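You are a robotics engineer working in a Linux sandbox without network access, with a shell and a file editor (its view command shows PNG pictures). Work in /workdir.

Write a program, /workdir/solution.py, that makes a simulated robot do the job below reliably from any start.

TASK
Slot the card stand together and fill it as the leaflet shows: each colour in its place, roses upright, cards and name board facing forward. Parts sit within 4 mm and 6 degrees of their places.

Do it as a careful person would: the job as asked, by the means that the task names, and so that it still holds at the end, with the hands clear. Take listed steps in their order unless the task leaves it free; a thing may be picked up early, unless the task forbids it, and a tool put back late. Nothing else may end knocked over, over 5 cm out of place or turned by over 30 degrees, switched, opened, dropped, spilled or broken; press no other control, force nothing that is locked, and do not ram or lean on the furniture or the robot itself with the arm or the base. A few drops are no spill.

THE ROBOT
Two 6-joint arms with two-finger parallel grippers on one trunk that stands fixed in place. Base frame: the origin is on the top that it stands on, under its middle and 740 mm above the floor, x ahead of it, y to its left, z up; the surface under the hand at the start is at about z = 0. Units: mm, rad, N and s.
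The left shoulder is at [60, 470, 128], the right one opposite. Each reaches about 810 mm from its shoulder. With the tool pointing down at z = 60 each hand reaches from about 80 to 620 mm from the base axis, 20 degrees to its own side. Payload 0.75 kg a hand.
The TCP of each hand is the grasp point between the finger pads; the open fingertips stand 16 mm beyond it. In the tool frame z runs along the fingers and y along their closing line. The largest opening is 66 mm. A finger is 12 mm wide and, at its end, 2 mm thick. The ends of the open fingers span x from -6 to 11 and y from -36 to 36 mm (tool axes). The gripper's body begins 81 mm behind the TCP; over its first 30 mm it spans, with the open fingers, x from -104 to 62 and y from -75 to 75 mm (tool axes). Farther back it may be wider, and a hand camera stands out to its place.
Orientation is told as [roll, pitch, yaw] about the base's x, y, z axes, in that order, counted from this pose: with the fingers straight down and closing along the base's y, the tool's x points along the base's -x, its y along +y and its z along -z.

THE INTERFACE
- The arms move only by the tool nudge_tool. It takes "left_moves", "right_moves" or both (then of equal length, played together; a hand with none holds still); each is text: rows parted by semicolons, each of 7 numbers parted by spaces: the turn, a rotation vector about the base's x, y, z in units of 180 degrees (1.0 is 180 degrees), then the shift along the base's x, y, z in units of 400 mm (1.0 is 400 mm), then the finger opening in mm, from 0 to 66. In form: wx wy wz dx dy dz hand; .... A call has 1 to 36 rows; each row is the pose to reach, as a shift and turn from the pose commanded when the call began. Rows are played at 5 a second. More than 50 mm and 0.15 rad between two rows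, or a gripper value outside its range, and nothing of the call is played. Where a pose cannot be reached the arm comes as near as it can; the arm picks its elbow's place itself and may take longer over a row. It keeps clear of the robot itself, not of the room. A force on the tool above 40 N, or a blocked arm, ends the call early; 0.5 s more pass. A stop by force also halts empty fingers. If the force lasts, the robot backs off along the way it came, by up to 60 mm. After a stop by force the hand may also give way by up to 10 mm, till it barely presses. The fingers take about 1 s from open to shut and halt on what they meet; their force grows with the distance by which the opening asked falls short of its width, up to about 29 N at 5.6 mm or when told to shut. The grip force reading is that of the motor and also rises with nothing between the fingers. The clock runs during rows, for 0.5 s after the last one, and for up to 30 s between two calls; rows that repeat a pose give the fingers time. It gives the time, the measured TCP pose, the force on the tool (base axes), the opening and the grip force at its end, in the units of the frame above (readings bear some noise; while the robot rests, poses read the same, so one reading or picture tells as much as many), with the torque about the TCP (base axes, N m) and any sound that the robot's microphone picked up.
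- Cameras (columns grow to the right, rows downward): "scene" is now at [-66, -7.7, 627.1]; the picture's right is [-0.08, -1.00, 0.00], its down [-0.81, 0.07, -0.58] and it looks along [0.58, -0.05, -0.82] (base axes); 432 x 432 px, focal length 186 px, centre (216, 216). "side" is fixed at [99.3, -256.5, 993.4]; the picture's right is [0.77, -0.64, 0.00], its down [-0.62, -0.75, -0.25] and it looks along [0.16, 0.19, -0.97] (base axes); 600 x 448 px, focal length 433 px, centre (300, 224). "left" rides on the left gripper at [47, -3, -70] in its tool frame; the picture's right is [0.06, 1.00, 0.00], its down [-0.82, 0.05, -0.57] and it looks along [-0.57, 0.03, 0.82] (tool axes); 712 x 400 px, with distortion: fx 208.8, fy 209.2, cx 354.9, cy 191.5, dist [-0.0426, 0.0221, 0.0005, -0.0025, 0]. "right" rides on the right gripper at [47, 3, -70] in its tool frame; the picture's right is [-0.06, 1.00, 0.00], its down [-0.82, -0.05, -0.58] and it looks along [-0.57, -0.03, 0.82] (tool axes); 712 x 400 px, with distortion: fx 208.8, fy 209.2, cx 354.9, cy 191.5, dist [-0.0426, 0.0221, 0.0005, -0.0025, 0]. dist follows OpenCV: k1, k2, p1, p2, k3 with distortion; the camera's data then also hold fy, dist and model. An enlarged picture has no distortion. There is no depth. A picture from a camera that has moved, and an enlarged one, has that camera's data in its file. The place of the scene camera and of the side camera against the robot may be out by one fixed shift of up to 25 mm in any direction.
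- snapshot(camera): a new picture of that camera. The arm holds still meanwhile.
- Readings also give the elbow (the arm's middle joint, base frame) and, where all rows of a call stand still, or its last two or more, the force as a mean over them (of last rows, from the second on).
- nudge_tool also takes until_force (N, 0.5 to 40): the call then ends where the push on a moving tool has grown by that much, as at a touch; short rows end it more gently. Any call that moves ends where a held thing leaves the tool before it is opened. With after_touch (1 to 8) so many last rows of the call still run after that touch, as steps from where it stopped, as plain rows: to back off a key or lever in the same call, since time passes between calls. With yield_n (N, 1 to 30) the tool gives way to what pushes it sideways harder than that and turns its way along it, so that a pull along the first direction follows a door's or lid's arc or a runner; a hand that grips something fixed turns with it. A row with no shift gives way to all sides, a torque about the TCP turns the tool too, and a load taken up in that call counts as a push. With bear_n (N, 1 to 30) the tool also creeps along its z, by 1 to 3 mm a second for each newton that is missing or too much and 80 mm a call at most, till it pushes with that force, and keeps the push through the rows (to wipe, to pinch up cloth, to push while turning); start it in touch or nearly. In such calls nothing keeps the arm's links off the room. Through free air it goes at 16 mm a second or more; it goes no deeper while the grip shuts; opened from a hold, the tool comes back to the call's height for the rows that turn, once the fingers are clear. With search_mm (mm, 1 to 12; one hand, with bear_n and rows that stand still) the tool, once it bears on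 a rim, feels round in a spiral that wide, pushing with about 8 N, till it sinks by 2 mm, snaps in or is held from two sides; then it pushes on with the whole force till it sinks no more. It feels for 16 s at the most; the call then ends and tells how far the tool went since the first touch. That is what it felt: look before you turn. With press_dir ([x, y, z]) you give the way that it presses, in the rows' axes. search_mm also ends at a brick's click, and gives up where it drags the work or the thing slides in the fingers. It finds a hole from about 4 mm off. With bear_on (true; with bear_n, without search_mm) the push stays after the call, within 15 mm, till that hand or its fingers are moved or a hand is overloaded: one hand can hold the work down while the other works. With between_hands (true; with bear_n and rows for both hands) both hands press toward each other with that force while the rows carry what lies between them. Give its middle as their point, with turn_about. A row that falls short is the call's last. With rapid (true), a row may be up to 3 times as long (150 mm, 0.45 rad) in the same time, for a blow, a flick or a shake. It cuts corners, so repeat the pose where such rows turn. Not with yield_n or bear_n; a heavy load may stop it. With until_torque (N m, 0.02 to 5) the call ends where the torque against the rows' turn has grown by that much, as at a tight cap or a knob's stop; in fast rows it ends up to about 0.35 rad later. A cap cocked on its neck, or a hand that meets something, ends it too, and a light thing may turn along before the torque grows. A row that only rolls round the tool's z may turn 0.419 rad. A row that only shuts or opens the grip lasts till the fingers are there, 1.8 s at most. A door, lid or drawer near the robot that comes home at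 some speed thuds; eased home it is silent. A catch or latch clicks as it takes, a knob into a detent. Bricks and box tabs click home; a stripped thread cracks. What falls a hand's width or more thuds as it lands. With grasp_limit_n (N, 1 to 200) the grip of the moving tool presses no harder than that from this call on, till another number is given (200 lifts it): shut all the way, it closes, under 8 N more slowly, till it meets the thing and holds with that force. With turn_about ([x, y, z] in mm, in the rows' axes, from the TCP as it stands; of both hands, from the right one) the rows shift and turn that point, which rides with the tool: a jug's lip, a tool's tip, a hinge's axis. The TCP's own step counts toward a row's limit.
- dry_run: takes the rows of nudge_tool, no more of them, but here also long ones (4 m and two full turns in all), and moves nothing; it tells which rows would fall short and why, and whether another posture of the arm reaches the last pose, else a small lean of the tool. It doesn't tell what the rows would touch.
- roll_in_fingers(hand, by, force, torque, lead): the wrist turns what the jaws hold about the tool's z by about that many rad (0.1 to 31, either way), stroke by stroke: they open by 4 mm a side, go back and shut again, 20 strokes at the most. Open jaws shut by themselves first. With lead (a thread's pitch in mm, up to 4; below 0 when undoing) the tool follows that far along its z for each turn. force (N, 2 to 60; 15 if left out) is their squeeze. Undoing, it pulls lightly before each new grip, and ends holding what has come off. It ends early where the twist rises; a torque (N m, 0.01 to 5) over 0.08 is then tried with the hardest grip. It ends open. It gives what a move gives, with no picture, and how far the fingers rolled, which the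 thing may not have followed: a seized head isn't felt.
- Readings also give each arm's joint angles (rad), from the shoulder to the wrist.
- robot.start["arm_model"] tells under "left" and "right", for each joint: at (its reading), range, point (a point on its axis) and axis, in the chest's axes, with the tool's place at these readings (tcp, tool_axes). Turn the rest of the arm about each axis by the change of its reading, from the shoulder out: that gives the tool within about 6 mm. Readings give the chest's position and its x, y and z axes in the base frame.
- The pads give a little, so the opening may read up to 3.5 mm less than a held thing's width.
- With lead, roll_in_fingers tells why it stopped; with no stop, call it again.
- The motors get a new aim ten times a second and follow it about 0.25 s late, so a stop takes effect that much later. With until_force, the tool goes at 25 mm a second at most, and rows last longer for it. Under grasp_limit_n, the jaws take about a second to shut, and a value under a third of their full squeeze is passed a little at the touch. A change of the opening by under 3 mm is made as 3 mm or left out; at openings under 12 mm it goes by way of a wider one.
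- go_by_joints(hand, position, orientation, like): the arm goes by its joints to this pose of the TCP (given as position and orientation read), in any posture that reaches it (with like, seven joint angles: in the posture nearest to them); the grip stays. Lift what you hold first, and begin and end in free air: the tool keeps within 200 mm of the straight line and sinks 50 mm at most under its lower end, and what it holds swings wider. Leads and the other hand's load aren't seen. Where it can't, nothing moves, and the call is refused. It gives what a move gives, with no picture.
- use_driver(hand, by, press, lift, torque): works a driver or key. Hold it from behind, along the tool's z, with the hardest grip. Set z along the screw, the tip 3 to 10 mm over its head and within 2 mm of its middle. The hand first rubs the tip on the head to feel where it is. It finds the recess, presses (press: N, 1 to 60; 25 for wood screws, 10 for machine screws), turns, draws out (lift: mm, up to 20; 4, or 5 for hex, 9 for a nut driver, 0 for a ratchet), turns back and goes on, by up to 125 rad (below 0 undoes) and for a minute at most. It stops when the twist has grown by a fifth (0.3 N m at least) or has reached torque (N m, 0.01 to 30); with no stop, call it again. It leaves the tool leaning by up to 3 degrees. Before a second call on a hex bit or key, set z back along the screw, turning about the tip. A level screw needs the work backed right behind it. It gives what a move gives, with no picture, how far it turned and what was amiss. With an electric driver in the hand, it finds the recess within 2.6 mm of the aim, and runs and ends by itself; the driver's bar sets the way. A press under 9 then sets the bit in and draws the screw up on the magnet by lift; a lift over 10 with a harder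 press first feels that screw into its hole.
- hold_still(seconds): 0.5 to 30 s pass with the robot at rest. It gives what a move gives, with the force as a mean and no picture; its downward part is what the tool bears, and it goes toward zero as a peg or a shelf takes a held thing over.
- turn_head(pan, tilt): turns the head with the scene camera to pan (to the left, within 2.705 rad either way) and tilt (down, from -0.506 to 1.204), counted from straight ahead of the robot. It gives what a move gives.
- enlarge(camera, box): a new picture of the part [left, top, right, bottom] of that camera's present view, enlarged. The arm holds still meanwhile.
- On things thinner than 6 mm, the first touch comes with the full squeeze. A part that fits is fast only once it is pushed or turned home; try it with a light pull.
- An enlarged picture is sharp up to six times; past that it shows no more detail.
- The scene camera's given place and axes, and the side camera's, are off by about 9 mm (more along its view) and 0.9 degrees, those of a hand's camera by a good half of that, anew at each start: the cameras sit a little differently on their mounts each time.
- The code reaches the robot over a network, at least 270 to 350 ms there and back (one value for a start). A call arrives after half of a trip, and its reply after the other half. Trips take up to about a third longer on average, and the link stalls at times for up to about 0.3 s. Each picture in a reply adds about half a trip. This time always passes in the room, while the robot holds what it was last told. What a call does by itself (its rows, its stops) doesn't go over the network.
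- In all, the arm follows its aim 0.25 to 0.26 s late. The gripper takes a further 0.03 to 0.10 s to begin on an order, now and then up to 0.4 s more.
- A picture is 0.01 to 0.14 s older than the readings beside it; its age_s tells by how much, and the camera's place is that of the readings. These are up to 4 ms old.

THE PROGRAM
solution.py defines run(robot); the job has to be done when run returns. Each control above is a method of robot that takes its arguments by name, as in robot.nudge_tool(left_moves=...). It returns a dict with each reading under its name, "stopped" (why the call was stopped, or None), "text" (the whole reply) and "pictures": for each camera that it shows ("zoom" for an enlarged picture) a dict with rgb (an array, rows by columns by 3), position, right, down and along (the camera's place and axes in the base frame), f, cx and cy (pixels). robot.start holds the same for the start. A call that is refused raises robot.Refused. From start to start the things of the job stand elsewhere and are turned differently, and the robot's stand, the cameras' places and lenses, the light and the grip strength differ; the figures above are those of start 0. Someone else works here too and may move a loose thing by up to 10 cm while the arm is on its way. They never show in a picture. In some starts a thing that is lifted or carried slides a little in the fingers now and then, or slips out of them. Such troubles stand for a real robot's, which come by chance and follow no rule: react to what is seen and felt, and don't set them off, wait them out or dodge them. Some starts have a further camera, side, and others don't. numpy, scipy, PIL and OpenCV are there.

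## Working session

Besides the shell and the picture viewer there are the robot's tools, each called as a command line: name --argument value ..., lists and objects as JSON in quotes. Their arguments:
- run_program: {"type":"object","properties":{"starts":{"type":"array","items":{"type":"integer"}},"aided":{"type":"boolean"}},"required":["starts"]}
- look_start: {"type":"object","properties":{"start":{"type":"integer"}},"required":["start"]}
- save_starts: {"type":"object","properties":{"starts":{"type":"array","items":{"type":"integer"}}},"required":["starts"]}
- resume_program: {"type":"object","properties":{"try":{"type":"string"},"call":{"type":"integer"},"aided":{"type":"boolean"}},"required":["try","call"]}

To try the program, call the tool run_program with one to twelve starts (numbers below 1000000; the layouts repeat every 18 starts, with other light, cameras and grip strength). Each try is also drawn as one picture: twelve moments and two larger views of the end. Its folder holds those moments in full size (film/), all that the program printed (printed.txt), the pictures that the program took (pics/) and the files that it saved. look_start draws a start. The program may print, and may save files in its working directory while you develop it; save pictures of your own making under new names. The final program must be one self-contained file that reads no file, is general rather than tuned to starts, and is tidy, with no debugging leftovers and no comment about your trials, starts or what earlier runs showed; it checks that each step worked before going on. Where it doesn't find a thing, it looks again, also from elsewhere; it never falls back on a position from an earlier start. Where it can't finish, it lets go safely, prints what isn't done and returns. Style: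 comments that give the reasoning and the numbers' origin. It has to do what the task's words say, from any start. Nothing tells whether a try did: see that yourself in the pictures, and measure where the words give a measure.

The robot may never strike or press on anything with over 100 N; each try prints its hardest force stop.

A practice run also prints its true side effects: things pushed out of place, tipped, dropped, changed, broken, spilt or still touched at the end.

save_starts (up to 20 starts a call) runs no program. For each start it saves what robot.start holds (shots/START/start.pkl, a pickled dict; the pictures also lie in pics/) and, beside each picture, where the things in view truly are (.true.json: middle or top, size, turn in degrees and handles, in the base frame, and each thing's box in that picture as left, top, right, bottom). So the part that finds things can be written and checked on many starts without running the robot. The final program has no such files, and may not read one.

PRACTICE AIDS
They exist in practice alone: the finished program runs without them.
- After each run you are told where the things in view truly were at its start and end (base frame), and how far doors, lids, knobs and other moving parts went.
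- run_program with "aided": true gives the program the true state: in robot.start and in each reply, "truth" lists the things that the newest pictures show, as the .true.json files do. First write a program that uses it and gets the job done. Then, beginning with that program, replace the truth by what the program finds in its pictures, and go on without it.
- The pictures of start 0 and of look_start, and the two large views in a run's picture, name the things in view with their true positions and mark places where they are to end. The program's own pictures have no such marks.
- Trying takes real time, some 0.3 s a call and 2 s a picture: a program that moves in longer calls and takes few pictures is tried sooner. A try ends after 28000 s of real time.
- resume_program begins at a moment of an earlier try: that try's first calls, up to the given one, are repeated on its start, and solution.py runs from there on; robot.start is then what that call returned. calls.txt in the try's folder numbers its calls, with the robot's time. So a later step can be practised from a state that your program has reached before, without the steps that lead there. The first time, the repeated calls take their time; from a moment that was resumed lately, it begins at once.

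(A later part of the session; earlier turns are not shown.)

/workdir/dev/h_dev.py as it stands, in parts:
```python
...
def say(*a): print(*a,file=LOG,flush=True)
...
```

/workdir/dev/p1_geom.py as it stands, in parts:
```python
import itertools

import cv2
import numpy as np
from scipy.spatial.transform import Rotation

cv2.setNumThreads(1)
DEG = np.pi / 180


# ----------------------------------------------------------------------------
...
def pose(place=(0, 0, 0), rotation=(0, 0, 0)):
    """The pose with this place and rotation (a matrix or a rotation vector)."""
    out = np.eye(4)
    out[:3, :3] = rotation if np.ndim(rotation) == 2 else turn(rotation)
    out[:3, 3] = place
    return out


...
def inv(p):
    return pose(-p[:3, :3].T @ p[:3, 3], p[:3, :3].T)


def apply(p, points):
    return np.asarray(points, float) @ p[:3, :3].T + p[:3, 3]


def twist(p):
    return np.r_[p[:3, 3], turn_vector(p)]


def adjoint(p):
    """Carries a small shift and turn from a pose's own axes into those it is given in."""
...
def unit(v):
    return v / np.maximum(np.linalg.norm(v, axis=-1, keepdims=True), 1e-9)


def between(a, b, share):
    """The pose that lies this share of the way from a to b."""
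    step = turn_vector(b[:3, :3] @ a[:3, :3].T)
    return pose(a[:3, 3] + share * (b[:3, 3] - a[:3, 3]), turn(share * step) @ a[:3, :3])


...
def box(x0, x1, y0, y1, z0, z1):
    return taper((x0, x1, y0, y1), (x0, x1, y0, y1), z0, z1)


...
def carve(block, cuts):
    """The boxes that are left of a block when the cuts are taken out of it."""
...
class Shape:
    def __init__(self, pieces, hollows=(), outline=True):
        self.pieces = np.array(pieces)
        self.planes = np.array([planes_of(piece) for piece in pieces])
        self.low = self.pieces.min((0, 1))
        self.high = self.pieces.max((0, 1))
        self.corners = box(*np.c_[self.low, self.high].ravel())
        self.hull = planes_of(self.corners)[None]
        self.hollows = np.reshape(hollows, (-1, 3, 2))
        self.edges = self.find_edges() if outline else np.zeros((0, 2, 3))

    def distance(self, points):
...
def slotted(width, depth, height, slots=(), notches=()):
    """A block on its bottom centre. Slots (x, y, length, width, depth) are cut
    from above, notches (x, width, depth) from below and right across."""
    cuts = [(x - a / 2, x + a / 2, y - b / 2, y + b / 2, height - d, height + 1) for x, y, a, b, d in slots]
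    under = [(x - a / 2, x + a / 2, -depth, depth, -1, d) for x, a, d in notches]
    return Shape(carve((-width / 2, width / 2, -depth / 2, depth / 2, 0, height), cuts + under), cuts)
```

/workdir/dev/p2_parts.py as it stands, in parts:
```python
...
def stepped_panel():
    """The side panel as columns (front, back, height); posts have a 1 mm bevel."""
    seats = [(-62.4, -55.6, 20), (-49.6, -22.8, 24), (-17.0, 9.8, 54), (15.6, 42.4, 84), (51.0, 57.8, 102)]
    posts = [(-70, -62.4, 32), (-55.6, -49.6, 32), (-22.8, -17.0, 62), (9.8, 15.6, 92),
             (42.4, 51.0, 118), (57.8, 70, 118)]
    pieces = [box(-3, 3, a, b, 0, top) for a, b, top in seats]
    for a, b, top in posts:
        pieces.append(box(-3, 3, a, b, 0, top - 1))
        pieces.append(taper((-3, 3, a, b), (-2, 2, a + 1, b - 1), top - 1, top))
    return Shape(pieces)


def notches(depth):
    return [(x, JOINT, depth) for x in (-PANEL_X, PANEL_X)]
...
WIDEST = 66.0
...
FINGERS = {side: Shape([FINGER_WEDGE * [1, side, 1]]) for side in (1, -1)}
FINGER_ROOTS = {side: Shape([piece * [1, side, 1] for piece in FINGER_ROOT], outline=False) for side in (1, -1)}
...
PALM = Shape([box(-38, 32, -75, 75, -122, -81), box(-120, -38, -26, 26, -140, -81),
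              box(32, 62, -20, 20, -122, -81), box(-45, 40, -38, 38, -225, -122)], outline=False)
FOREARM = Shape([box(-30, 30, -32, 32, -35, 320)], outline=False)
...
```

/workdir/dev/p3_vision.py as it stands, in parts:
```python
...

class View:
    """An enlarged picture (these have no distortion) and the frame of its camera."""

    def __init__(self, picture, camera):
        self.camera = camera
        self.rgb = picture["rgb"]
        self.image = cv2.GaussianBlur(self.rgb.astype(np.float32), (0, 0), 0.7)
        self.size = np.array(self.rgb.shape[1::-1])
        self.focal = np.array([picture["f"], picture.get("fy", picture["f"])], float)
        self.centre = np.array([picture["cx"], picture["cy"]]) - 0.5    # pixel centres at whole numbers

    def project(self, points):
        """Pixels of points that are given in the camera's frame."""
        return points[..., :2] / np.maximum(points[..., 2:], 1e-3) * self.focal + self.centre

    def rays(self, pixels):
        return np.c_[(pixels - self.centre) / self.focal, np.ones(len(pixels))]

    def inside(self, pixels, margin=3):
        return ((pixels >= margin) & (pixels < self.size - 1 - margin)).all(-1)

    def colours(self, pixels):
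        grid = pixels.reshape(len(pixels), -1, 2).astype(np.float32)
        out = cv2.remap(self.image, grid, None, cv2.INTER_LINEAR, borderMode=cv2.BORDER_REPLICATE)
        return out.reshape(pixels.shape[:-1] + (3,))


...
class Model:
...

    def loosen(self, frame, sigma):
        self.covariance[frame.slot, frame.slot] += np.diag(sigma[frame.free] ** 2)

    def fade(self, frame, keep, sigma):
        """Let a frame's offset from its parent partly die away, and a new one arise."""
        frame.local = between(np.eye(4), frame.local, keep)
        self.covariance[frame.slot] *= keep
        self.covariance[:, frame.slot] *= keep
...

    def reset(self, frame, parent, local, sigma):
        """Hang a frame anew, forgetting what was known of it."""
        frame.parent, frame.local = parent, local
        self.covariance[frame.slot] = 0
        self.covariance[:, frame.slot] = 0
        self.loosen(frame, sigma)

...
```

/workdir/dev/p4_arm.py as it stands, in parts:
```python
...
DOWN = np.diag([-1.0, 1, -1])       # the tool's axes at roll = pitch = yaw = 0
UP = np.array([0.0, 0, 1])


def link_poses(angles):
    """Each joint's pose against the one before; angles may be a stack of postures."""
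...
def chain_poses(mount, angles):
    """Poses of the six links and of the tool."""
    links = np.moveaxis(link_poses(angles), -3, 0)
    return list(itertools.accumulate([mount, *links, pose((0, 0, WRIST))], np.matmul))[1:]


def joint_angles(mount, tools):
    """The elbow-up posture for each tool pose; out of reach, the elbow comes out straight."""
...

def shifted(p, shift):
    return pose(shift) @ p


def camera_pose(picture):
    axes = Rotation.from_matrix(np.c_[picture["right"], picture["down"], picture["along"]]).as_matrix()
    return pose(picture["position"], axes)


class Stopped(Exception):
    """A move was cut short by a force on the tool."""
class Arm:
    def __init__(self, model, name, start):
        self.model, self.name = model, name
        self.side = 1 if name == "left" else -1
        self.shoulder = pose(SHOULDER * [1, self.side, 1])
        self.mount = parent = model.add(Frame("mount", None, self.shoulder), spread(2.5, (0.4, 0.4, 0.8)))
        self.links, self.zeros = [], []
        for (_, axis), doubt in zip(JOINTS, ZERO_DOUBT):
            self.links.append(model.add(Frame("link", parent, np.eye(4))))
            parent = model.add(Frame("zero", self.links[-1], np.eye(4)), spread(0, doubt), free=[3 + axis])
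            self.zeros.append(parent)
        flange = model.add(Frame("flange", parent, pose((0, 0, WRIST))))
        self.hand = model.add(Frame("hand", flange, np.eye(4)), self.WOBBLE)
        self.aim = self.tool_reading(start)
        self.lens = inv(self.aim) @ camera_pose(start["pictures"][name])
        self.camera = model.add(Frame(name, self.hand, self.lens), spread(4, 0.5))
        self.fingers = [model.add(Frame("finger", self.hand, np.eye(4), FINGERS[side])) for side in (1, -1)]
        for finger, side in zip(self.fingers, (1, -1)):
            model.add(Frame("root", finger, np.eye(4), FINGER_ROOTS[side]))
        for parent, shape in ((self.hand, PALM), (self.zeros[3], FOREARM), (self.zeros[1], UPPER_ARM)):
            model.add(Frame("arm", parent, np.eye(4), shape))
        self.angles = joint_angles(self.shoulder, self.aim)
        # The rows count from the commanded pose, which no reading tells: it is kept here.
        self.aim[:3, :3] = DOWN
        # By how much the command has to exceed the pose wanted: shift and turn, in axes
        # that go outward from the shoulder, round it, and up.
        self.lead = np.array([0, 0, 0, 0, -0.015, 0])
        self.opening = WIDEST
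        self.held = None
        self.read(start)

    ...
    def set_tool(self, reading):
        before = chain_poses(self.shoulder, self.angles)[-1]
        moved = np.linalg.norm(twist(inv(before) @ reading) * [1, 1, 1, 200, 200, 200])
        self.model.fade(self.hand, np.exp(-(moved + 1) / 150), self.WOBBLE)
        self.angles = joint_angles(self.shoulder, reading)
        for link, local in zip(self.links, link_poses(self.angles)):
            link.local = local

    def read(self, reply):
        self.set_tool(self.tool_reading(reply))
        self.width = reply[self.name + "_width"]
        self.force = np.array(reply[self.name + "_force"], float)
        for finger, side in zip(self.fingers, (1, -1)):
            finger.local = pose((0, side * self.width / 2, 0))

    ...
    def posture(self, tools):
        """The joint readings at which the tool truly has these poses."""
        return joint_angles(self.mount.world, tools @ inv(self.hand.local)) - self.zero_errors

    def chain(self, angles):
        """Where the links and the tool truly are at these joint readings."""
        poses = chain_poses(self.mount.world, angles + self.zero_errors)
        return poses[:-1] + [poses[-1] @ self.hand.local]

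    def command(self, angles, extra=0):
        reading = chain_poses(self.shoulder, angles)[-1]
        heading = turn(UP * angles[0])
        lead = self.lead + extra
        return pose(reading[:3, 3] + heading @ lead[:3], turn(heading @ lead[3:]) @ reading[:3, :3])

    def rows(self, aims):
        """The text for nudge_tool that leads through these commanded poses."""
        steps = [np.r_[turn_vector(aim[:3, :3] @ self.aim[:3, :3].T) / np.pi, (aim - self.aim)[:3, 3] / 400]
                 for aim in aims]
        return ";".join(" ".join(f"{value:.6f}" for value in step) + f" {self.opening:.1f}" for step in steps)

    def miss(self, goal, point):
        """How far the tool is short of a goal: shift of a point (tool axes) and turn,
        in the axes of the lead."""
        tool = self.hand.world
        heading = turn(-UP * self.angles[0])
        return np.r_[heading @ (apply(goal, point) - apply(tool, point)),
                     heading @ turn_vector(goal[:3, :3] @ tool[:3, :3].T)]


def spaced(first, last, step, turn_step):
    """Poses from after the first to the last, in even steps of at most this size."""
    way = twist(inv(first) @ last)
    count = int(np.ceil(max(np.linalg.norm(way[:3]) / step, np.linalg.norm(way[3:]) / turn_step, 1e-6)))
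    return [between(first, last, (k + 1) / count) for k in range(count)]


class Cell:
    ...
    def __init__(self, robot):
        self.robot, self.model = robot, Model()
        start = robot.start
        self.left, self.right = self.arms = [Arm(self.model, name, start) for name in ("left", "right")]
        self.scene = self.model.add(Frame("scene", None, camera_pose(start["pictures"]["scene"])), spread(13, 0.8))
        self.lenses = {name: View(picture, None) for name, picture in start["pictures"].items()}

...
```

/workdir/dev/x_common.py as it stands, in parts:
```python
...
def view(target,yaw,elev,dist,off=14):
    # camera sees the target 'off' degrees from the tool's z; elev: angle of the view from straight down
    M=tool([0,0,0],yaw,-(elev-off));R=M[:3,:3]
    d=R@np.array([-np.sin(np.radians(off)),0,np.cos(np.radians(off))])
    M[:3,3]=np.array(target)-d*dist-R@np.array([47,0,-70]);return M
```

```bash
cd /workdir && git init -q . 2>/dev/null; printf 'runs\nshots\nstart0\npics\n__pycache__\n' > .gitignore; git add -A >/dev/null 2>&1; git -c user.name=a -c user.email=a@b commit -qm "before planner" ; 
python3 - <<'E'
import re
p='dev/p1_geom.py';s=open(p).read()
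s=s.replace('''import itertools

import cv2
import numpy as np
from scipy.spatial.transform import Rotation
''','''import functools
import itertools
from dataclasses import dataclass

import cv2
import numpy as np
from scipy.sparse.csgraph import dijkstra
from scipy.spatial.transform import Rotation
''')
s=s.replace('''DEG = np.pi / 180
''','''DEG = np.pi / 180
UP = np.array([0.0, 0, 1])
''')
s=s.replace('''def twist(p):''','''def carried(poses, pieces):
    """Pieces (m, 8, 3) at each of n poses: (n, m, 8, 3)."""
    return pieces @ np.swapaxes(poses[:, None, :3, :3], -1, -2) + poses[:, None, None, :3, 3]


def shifted(p, shift):
    return pose(shift) @ p


def backed(tool, far):
    """A tool pose drawn back along its fingers."""
    return tool @ pose((0, 0, -far))


def twist(p):''')
s=s.replace('''    def __init__(self, pieces, hollows=(), outline=True):
''','''    """The outline is what pictures are fitted to, the solid what the arms keep clear of."""

    def __init__(self, pieces, hollows=(), outline=True):
''')
s=s.replace('''        self.hollows = np.reshape(hollows, (-1, 3, 2))
''','''        self.hollows = np.reshape(hollows, (-1, 3, 2))
        self.solid = self.pieces
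''')
s=s.replace('''    return Shape(carve((-width / 2, width / 2, -depth / 2, depth / 2, 0, height), cuts + under), cuts)
''','''    shape = Shape(carve((-width / 2, width / 2, -depth / 2, depth / 2, 0, height), cuts + under), cuts)
    shape.solid = shape.corners[None]
    return shape


def gaps(a, b):
    """How far apart convex pieces a[i] and b[i] are at the least, by the best separating axis."""
    edges = [piece[:, [4, 2, 1]] - piece[:, :1] for piece in (a, b)]
    fans = edges + [piece[:, [3, 5, 6]] - piece[:, 7:] for piece in (a, b)]
    axes = [np.cross(fan, np.roll(fan, 1, 1)) for fan in fans]
    axes.append(np.cross(edges[0][:, :, None], edges[1][:, None]).reshape(-1, 9, 3))
    axes = np.swapaxes(unit(np.concatenate(axes, 1) + 1e-6 * UP), 1, 2)
    a, b = a @ axes, b @ axes
    return np.maximum(b.min(1) - a.max(1), a.min(1) - b.max(1)).max(1)


def clearance(moving, fixed, most=45.0):
    """For pieces (n, m, 8, 3), the gap to the nearest of the fixed pieces: (n, m)."""
    out = np.full(moving.shape[:2], most)
    low, high = moving.min(2)[:, :, None], moving.max(2)[:, :, None]
    for first in range(0, len(moving), 40):
        rows = slice(first, first + 40)
        apart = np.maximum(low[rows] - fixed.max(1), fixed.min(1) - high[rows]).max(-1)
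        n, m, k = np.nonzero(apart < most)
        np.minimum.at(out[rows], (n, m), np.maximum(gaps(moving[rows][n, m], fixed[k]), apart[n, m, k]))
    return out
''')
open(p,'w').write(s)

p='dev/p3_vision.py';s=open(p).read()
a=s.index('class View:');b=s.index('    def project(self, points)')
s=s[:a]+'''class Lens:
    """A pinhole camera on a frame of the model."""

    def __init__(self, camera, size, focal, centre):
        self.camera, self.size, self.focal, self.centre = camera, size, focal, centre

'''+s[b:]
s=s.replace('''    def colours(self, pixels):
''','''    def window(self, points):
        """The corner and size of the part of the picture that shows these points."""
        local = apply(inv(self.camera.world), points)
        pixels = np.clip(self.project(local), 0, self.size)
        # Enlarging gains nothing past six times.
        size = self.size * np.clip((np.ptp(pixels, axis=0) / self.size).max() * 1.05, 1 / 6, 1)
        return np.clip((pixels.min(0) + pixels.max(0) - size) / 2, 0, self.size - size), size

    def zoomed(self, points):
        corner, size = self.window(points)
        scale = self.size / size
        return Lens(self.camera, self.size, self.focal * scale, (self.centre - corner) * scale)


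class View(Lens):
    """An enlarged picture; these have no distortion."""

    def __init__(self, picture, camera):
        # Pixel centres are at whole numbers here, and half a pixel further in the camera's data.
        super().__init__(camera, np.array(picture["rgb"].shape[1::-1]),
                         np.array([picture["f"], picture.get("fy", picture["f"])], float),
                         np.array([picture["cx"], picture["cy"]]) - 0.5)
        self.rgb = picture["rgb"]
        self.image = cv2.GaussianBlur(self.rgb.astype(np.float32), (0, 0), 0.7)

    def colours(self, pixels):
''')
s=s.replace('''    def loosen(self, frame, sigma):
        self.covariance[frame.slot, frame.slot] += np.diag(sigma[frame.free] ** 2)

    def fade(self, frame, keep, sigma):
        """Let a frame's offset from its parent partly die away, and a new one arise."""
        frame.local = between(np.eye(4), frame.local, keep)
''','''    def loosen(self, frame, sigma, about=np.eye(4)):
        """Allow for a frame having moved, by shifts and turns of a pose that rides on it."""
        root = (adjoint(about) * sigma)[frame.free]
        self.covariance[frame.slot, frame.slot] += root @ root.T

    def fade(self, frame, keep, sigma, rest=np.eye(4)):
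        """Let a frame's offset from its place of rest partly die away, and a new one arise."""
        frame.local = between(rest, frame.local, keep)
''')
s=s.replace('''    def reset(self, frame, parent, local, sigma):''','''    def reset(self, frame, parent, local, sigma, about=np.eye(4)):''')
s=s.replace('''        self.covariance[:, frame.slot] = 0
        self.loosen(frame, sigma)''','''        self.covariance[:, frame.slot] = 0
        self.loosen(frame, sigma, about)''')
open(p,'w').write(s)

p='dev/p4_arm.py';s=open(p).read()
s=s.replace('''UP = np.array([0.0, 0, 1])
''','''# Friction holds a joint this far (rad) behind its command, whichever way it goes.
DEAD_BAND = np.array([3, 11, 6, 4, 5, 4]) / 1000
LEVERS = np.array([500, 500, 400, 200, 250, 120])   # mm that the hand or its load goes for a radian
''')
s=s.replace('''def shifted(p, shift):
    return pose(shift) @ p


''','')
a=s.index('        # By how much the command has to exceed');b=s.index('        self.opening = WIDEST')
s=s[:a]+'''        self.wanted = self.angles           # the posture that the last command was to give
        self.way = np.zeros(6)              # the way in which each joint went last
        self.sag = np.array([0, 0, 0, 0, 0.0, 0])   # by how much the command has to make up for gravity
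'''+s[b:]
s=s.replace('''        self.angles = joint_angles(self.shoulder, reading)
        for link, local in zip(self.links, link_poses(self.angles)):
            link.local = local
''','''        self.angles = joint_angles(self.shoulder, reading)
        self.set_links(self.angles)

    def set_links(self, angles):
        for link, local in zip(self.links, link_poses(angles)):
            link.local = local
''')
a=s.index('    def command(self, angles');b=s.index('    def rows(self, aims)')
s=s[:a]+'''    def command(self, angles):
        """The pose to ask for so that the joints go on to these readings."""
        step = angles - self.wanted
        self.way = np.where(abs(step) > 3e-4, np.sign(step), self.way)
        self.wanted = angles
        return chain_poses(self.shoulder, angles + self.sag + self.way * DEAD_BAND)[-1]

'''+s[b:]
a=s.index('    def miss(self, goal');b=s.index('def spaced(')
s=s[:a]+'''    def bulk(self, postures, width, load=None):
        """The pieces of forearm, hand and load at each posture."""
        poses = self.chain(postures)
        hand = hand_pieces(width) if load is None else np.r_[hand_pieces(width), load]
        return np.concatenate([carried(poses[3], FOREARM.solid), carried(poses[-1], hand)], 1)

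    @property
    def load(self):
        return None if self.held is None else apply(self.held.local, self.held.shape.solid)


'''+s[b:]
a=s.index('        self.lenses = ');
s=s[:a]+'''        self.lenses = {camera: View(start["pictures"][camera.name], camera)
                       for camera in (self.scene, self.left.camera, self.right.camera)}

    def other(self, arm):
        return self.arms[arm is self.left]

    def play(self, arm, aims):
        """Send commanded poses, with rows put in between where they are far apart."""
        aims = [step for before, aim in zip([arm.aim] + aims, aims) for step in spaced(before, aim, 45, 0.14)]
        # 20 rows turn by less than half a turn, so the rotation vectors never wrap.
        for first in range(0, len(aims), 20):
            batch = aims[first:first + 20]
            reply = self.robot.nudge_tool(**{arm.name + "_moves": arm.rows(batch)})
            arm.aim = batch[-1]
            for each in self.arms:
                each.read(reply)
            if reply["stopped"]:
                say('STOPPED', reply['text'])  #DEV
                arm.wanted, arm.way = arm.angles, np.zeros(6)
                arm.aim = arm.command(arm.angles)
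                raise Stopped(reply["stopped"])

    def follow(self, arm, postures):
        self.play(arm, [arm.command(angles) for angles in postures])

    def line(self, arm, goal, step=12):
        """Move the tool straight to a true pose."""
        self.follow(arm, arm.posture(np.array(spaced(arm.chain(arm.wanted)[-1], goal, step, 0.1))))

    def slide(self, arm, shift, step=12):
        """Shift the tool from where it was last sent."""
        self.line(arm, shifted(arm.chain(arm.wanted)[-1], shift), step)

    def grip(self, arm, opening):
        arm.opening = opening
        self.play(arm, [arm.aim] * 2)

    def dip(self, arm, goal, back):
        """Draw back by a vector, then come in to a goal. Coming in the same way each time
        leaves the joints' friction in the same state, so what is missed once can be made
        up for the next time. Joints that this would hardly move are drawn back further."""
        far = np.linalg.norm(back)
        rests = np.r_[np.arange(far, 6, -5), 4, 2, 0]
        way_in = arm.posture(np.array([shifted(goal, back * rest / far) for rest in rests]))
        travel = way_in[-1] - way_in[0]
        further = np.where(travel < -1e-3, 1, -1) * np.maximum(DEAD_BAND - abs(travel), 0)
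        way_in += np.outer(np.clip(2 * rests / far - 1, 0, 1), further)
        way_out = np.linspace(arm.wanted, way_in[0], 4)[1:]
        self.follow(arm, [*way_out, *way_in])

    def settle(self, arm, goal, back, points, tolerance, tries=5):
        """Dip until points of the tool are as near to their goals as the tolerance (mm) asks:
        one figure across the dip and one along it."""
        for count in range(tries):
            self.dip(arm, goal, back)
            misses = apply(goal, points) - apply(arm.hand.world, points)
            along = misses @ unit(back)
            across = np.linalg.norm(misses - np.outer(along, unit(back)), axis=1)
            say('  dip across', across, 'along', along, 'joints', (arm.wanted - arm.angles) * 1000, 'way', arm.way.astype(int), 'sag', arm.sag * 1000)  #DEV
            if count == tries - 1 or (across.max() < tolerance[0] and abs(along).max() < tolerance[1]):
                return across.max()
            arm.sag = np.clip(arm.sag + (1 if count == 0 else 0.7) * (arm.wanted - arm.angles), -0.06, 0.06)

    def picture(self, camera, points=None):
        """An enlarged picture that shows these points, or else the whole view."""
        lens = self.lenses[camera]
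        corner, size = (np.zeros(2), lens.size) if points is None else lens.window(points)
        reply = self.robot.enlarge(camera=camera.name, box=[int(round(edge)) for edge in (*corner, *corner + size)])
        picture = reply["pictures"]["zoom"]
        for arm in self.arms:
            if camera is arm.camera:
                # The arm creeps between readings; the picture tells where it was by then.
                arm.set_tool(camera_pose(picture) @ inv(arm.lens))
        return View(picture, camera)
'''
open(p,'w').write(s)

p='dev/p2_parts.py';s=open(p).read()
s+='''

def hand_pieces(width):
    """Both fingers at this opening, and the palm, in tool axes."""
    fingers = [np.r_[FINGERS[side].solid, FINGER_ROOTS[side].solid] + (0, side * width / 2, 0) for side in (1, -1)]
    return np.concatenate(fingers + [PALM.solid])
'''
s=s.replace('''    return Shape(pieces)


def notches''','''    shape = Shape(pieces)
    shape.solid = np.array([box(-3, 3, a, b, 0, top) for a, b, top in seats + posts])
    return shape


def notches''')
open(p,'w').write(s)
E
ls runs/008_start0/pics | head -20; python3 -c "
import pickle
L=pickle.load(open('runs/008_start0/log.pkl','rb'));print(type(L),len(L));print([ (type(x), list(x.keys())[:6] if isinstance(x,dict) else len(x)) for x in L[:4]])"; cat dev/x4.py | head -20
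```

```text
000_left.json
000_left.png
000_right.json
000_right.png
000_scene.json
000_scene.png
000_side.json
000_side.png
004_zoom.json
004_zoom.png
005_zoom.json
005_zoom.png
006_zoom.json
006_zoom.png
007_zoom.json
007_zoom.png
008_zoom.json
008_zoom.png
009_scene.json
009_scene.png
<class 'list'> 174
[(<class 'tuple'>, 4), (<class 'tuple'>, 4), (<class 'tuple'>, 4), (<class 'tuple'>, 4)]
def run(robot):
    s=Rec(robot)
    for h in s.cmd: s.cmd[h][:3,:3]=R0
    th={t['name']:t for t in robot.start['truth']}
    s.go('left',tool([300,520,330]));s.go('right',tool([300,-520,330]))
    sc=robot.start['pictures']['scene'];C=sc['position']
    def box(P,n):
        d=P-C;u=sc['cx']+sc['f']*d@sc['right']/(d@sc['along']);w=sc['cy']+sc['f']*d@sc['down']/(d@sc['along']);return [int(u-n),int(w-n),int(u+n),int(w+n)]
    for P in ([260,240,30],[520,200,40],[260,-20,20],[400,-280,20],[200,-280,20]): s.call('enlarge',camera='scene',box=box(np.array(P,float),48))
    s.call('snapshot',camera='scene')
    rng=np.random.default_rng(1);b=np.array(th['card stand base']['centre'])
    for h,side in(('left',1),('right',-1)):
        n=0;tries=0
        while n<22:
            tries+=1
            if tries>3000: n+=1;tries=0
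            tg=b+[0,0,10] if n%2 else np.array([rng.uniform(200,400),side*rng.uniform(150,300),20])
            head=np.degrees(np.arctan2(tg[1]-470*side,tg[0]-60))
            M=view(tg,head+rng.uniform(-100,100),rng.uniform(0,45),rng.uniform(220,300));q=ik(M,side)
            if np.isnan(q).any() or q[2]<.6 or q[2]>2.6 or abs(q[3])>1.2 or abs(q[5])>2.4 or q[4]<.4 or q[4]>2.1 or M[2,3]<165 or M[0,3]<130 or M[0,3]>430: continuebash: git: command not found
```

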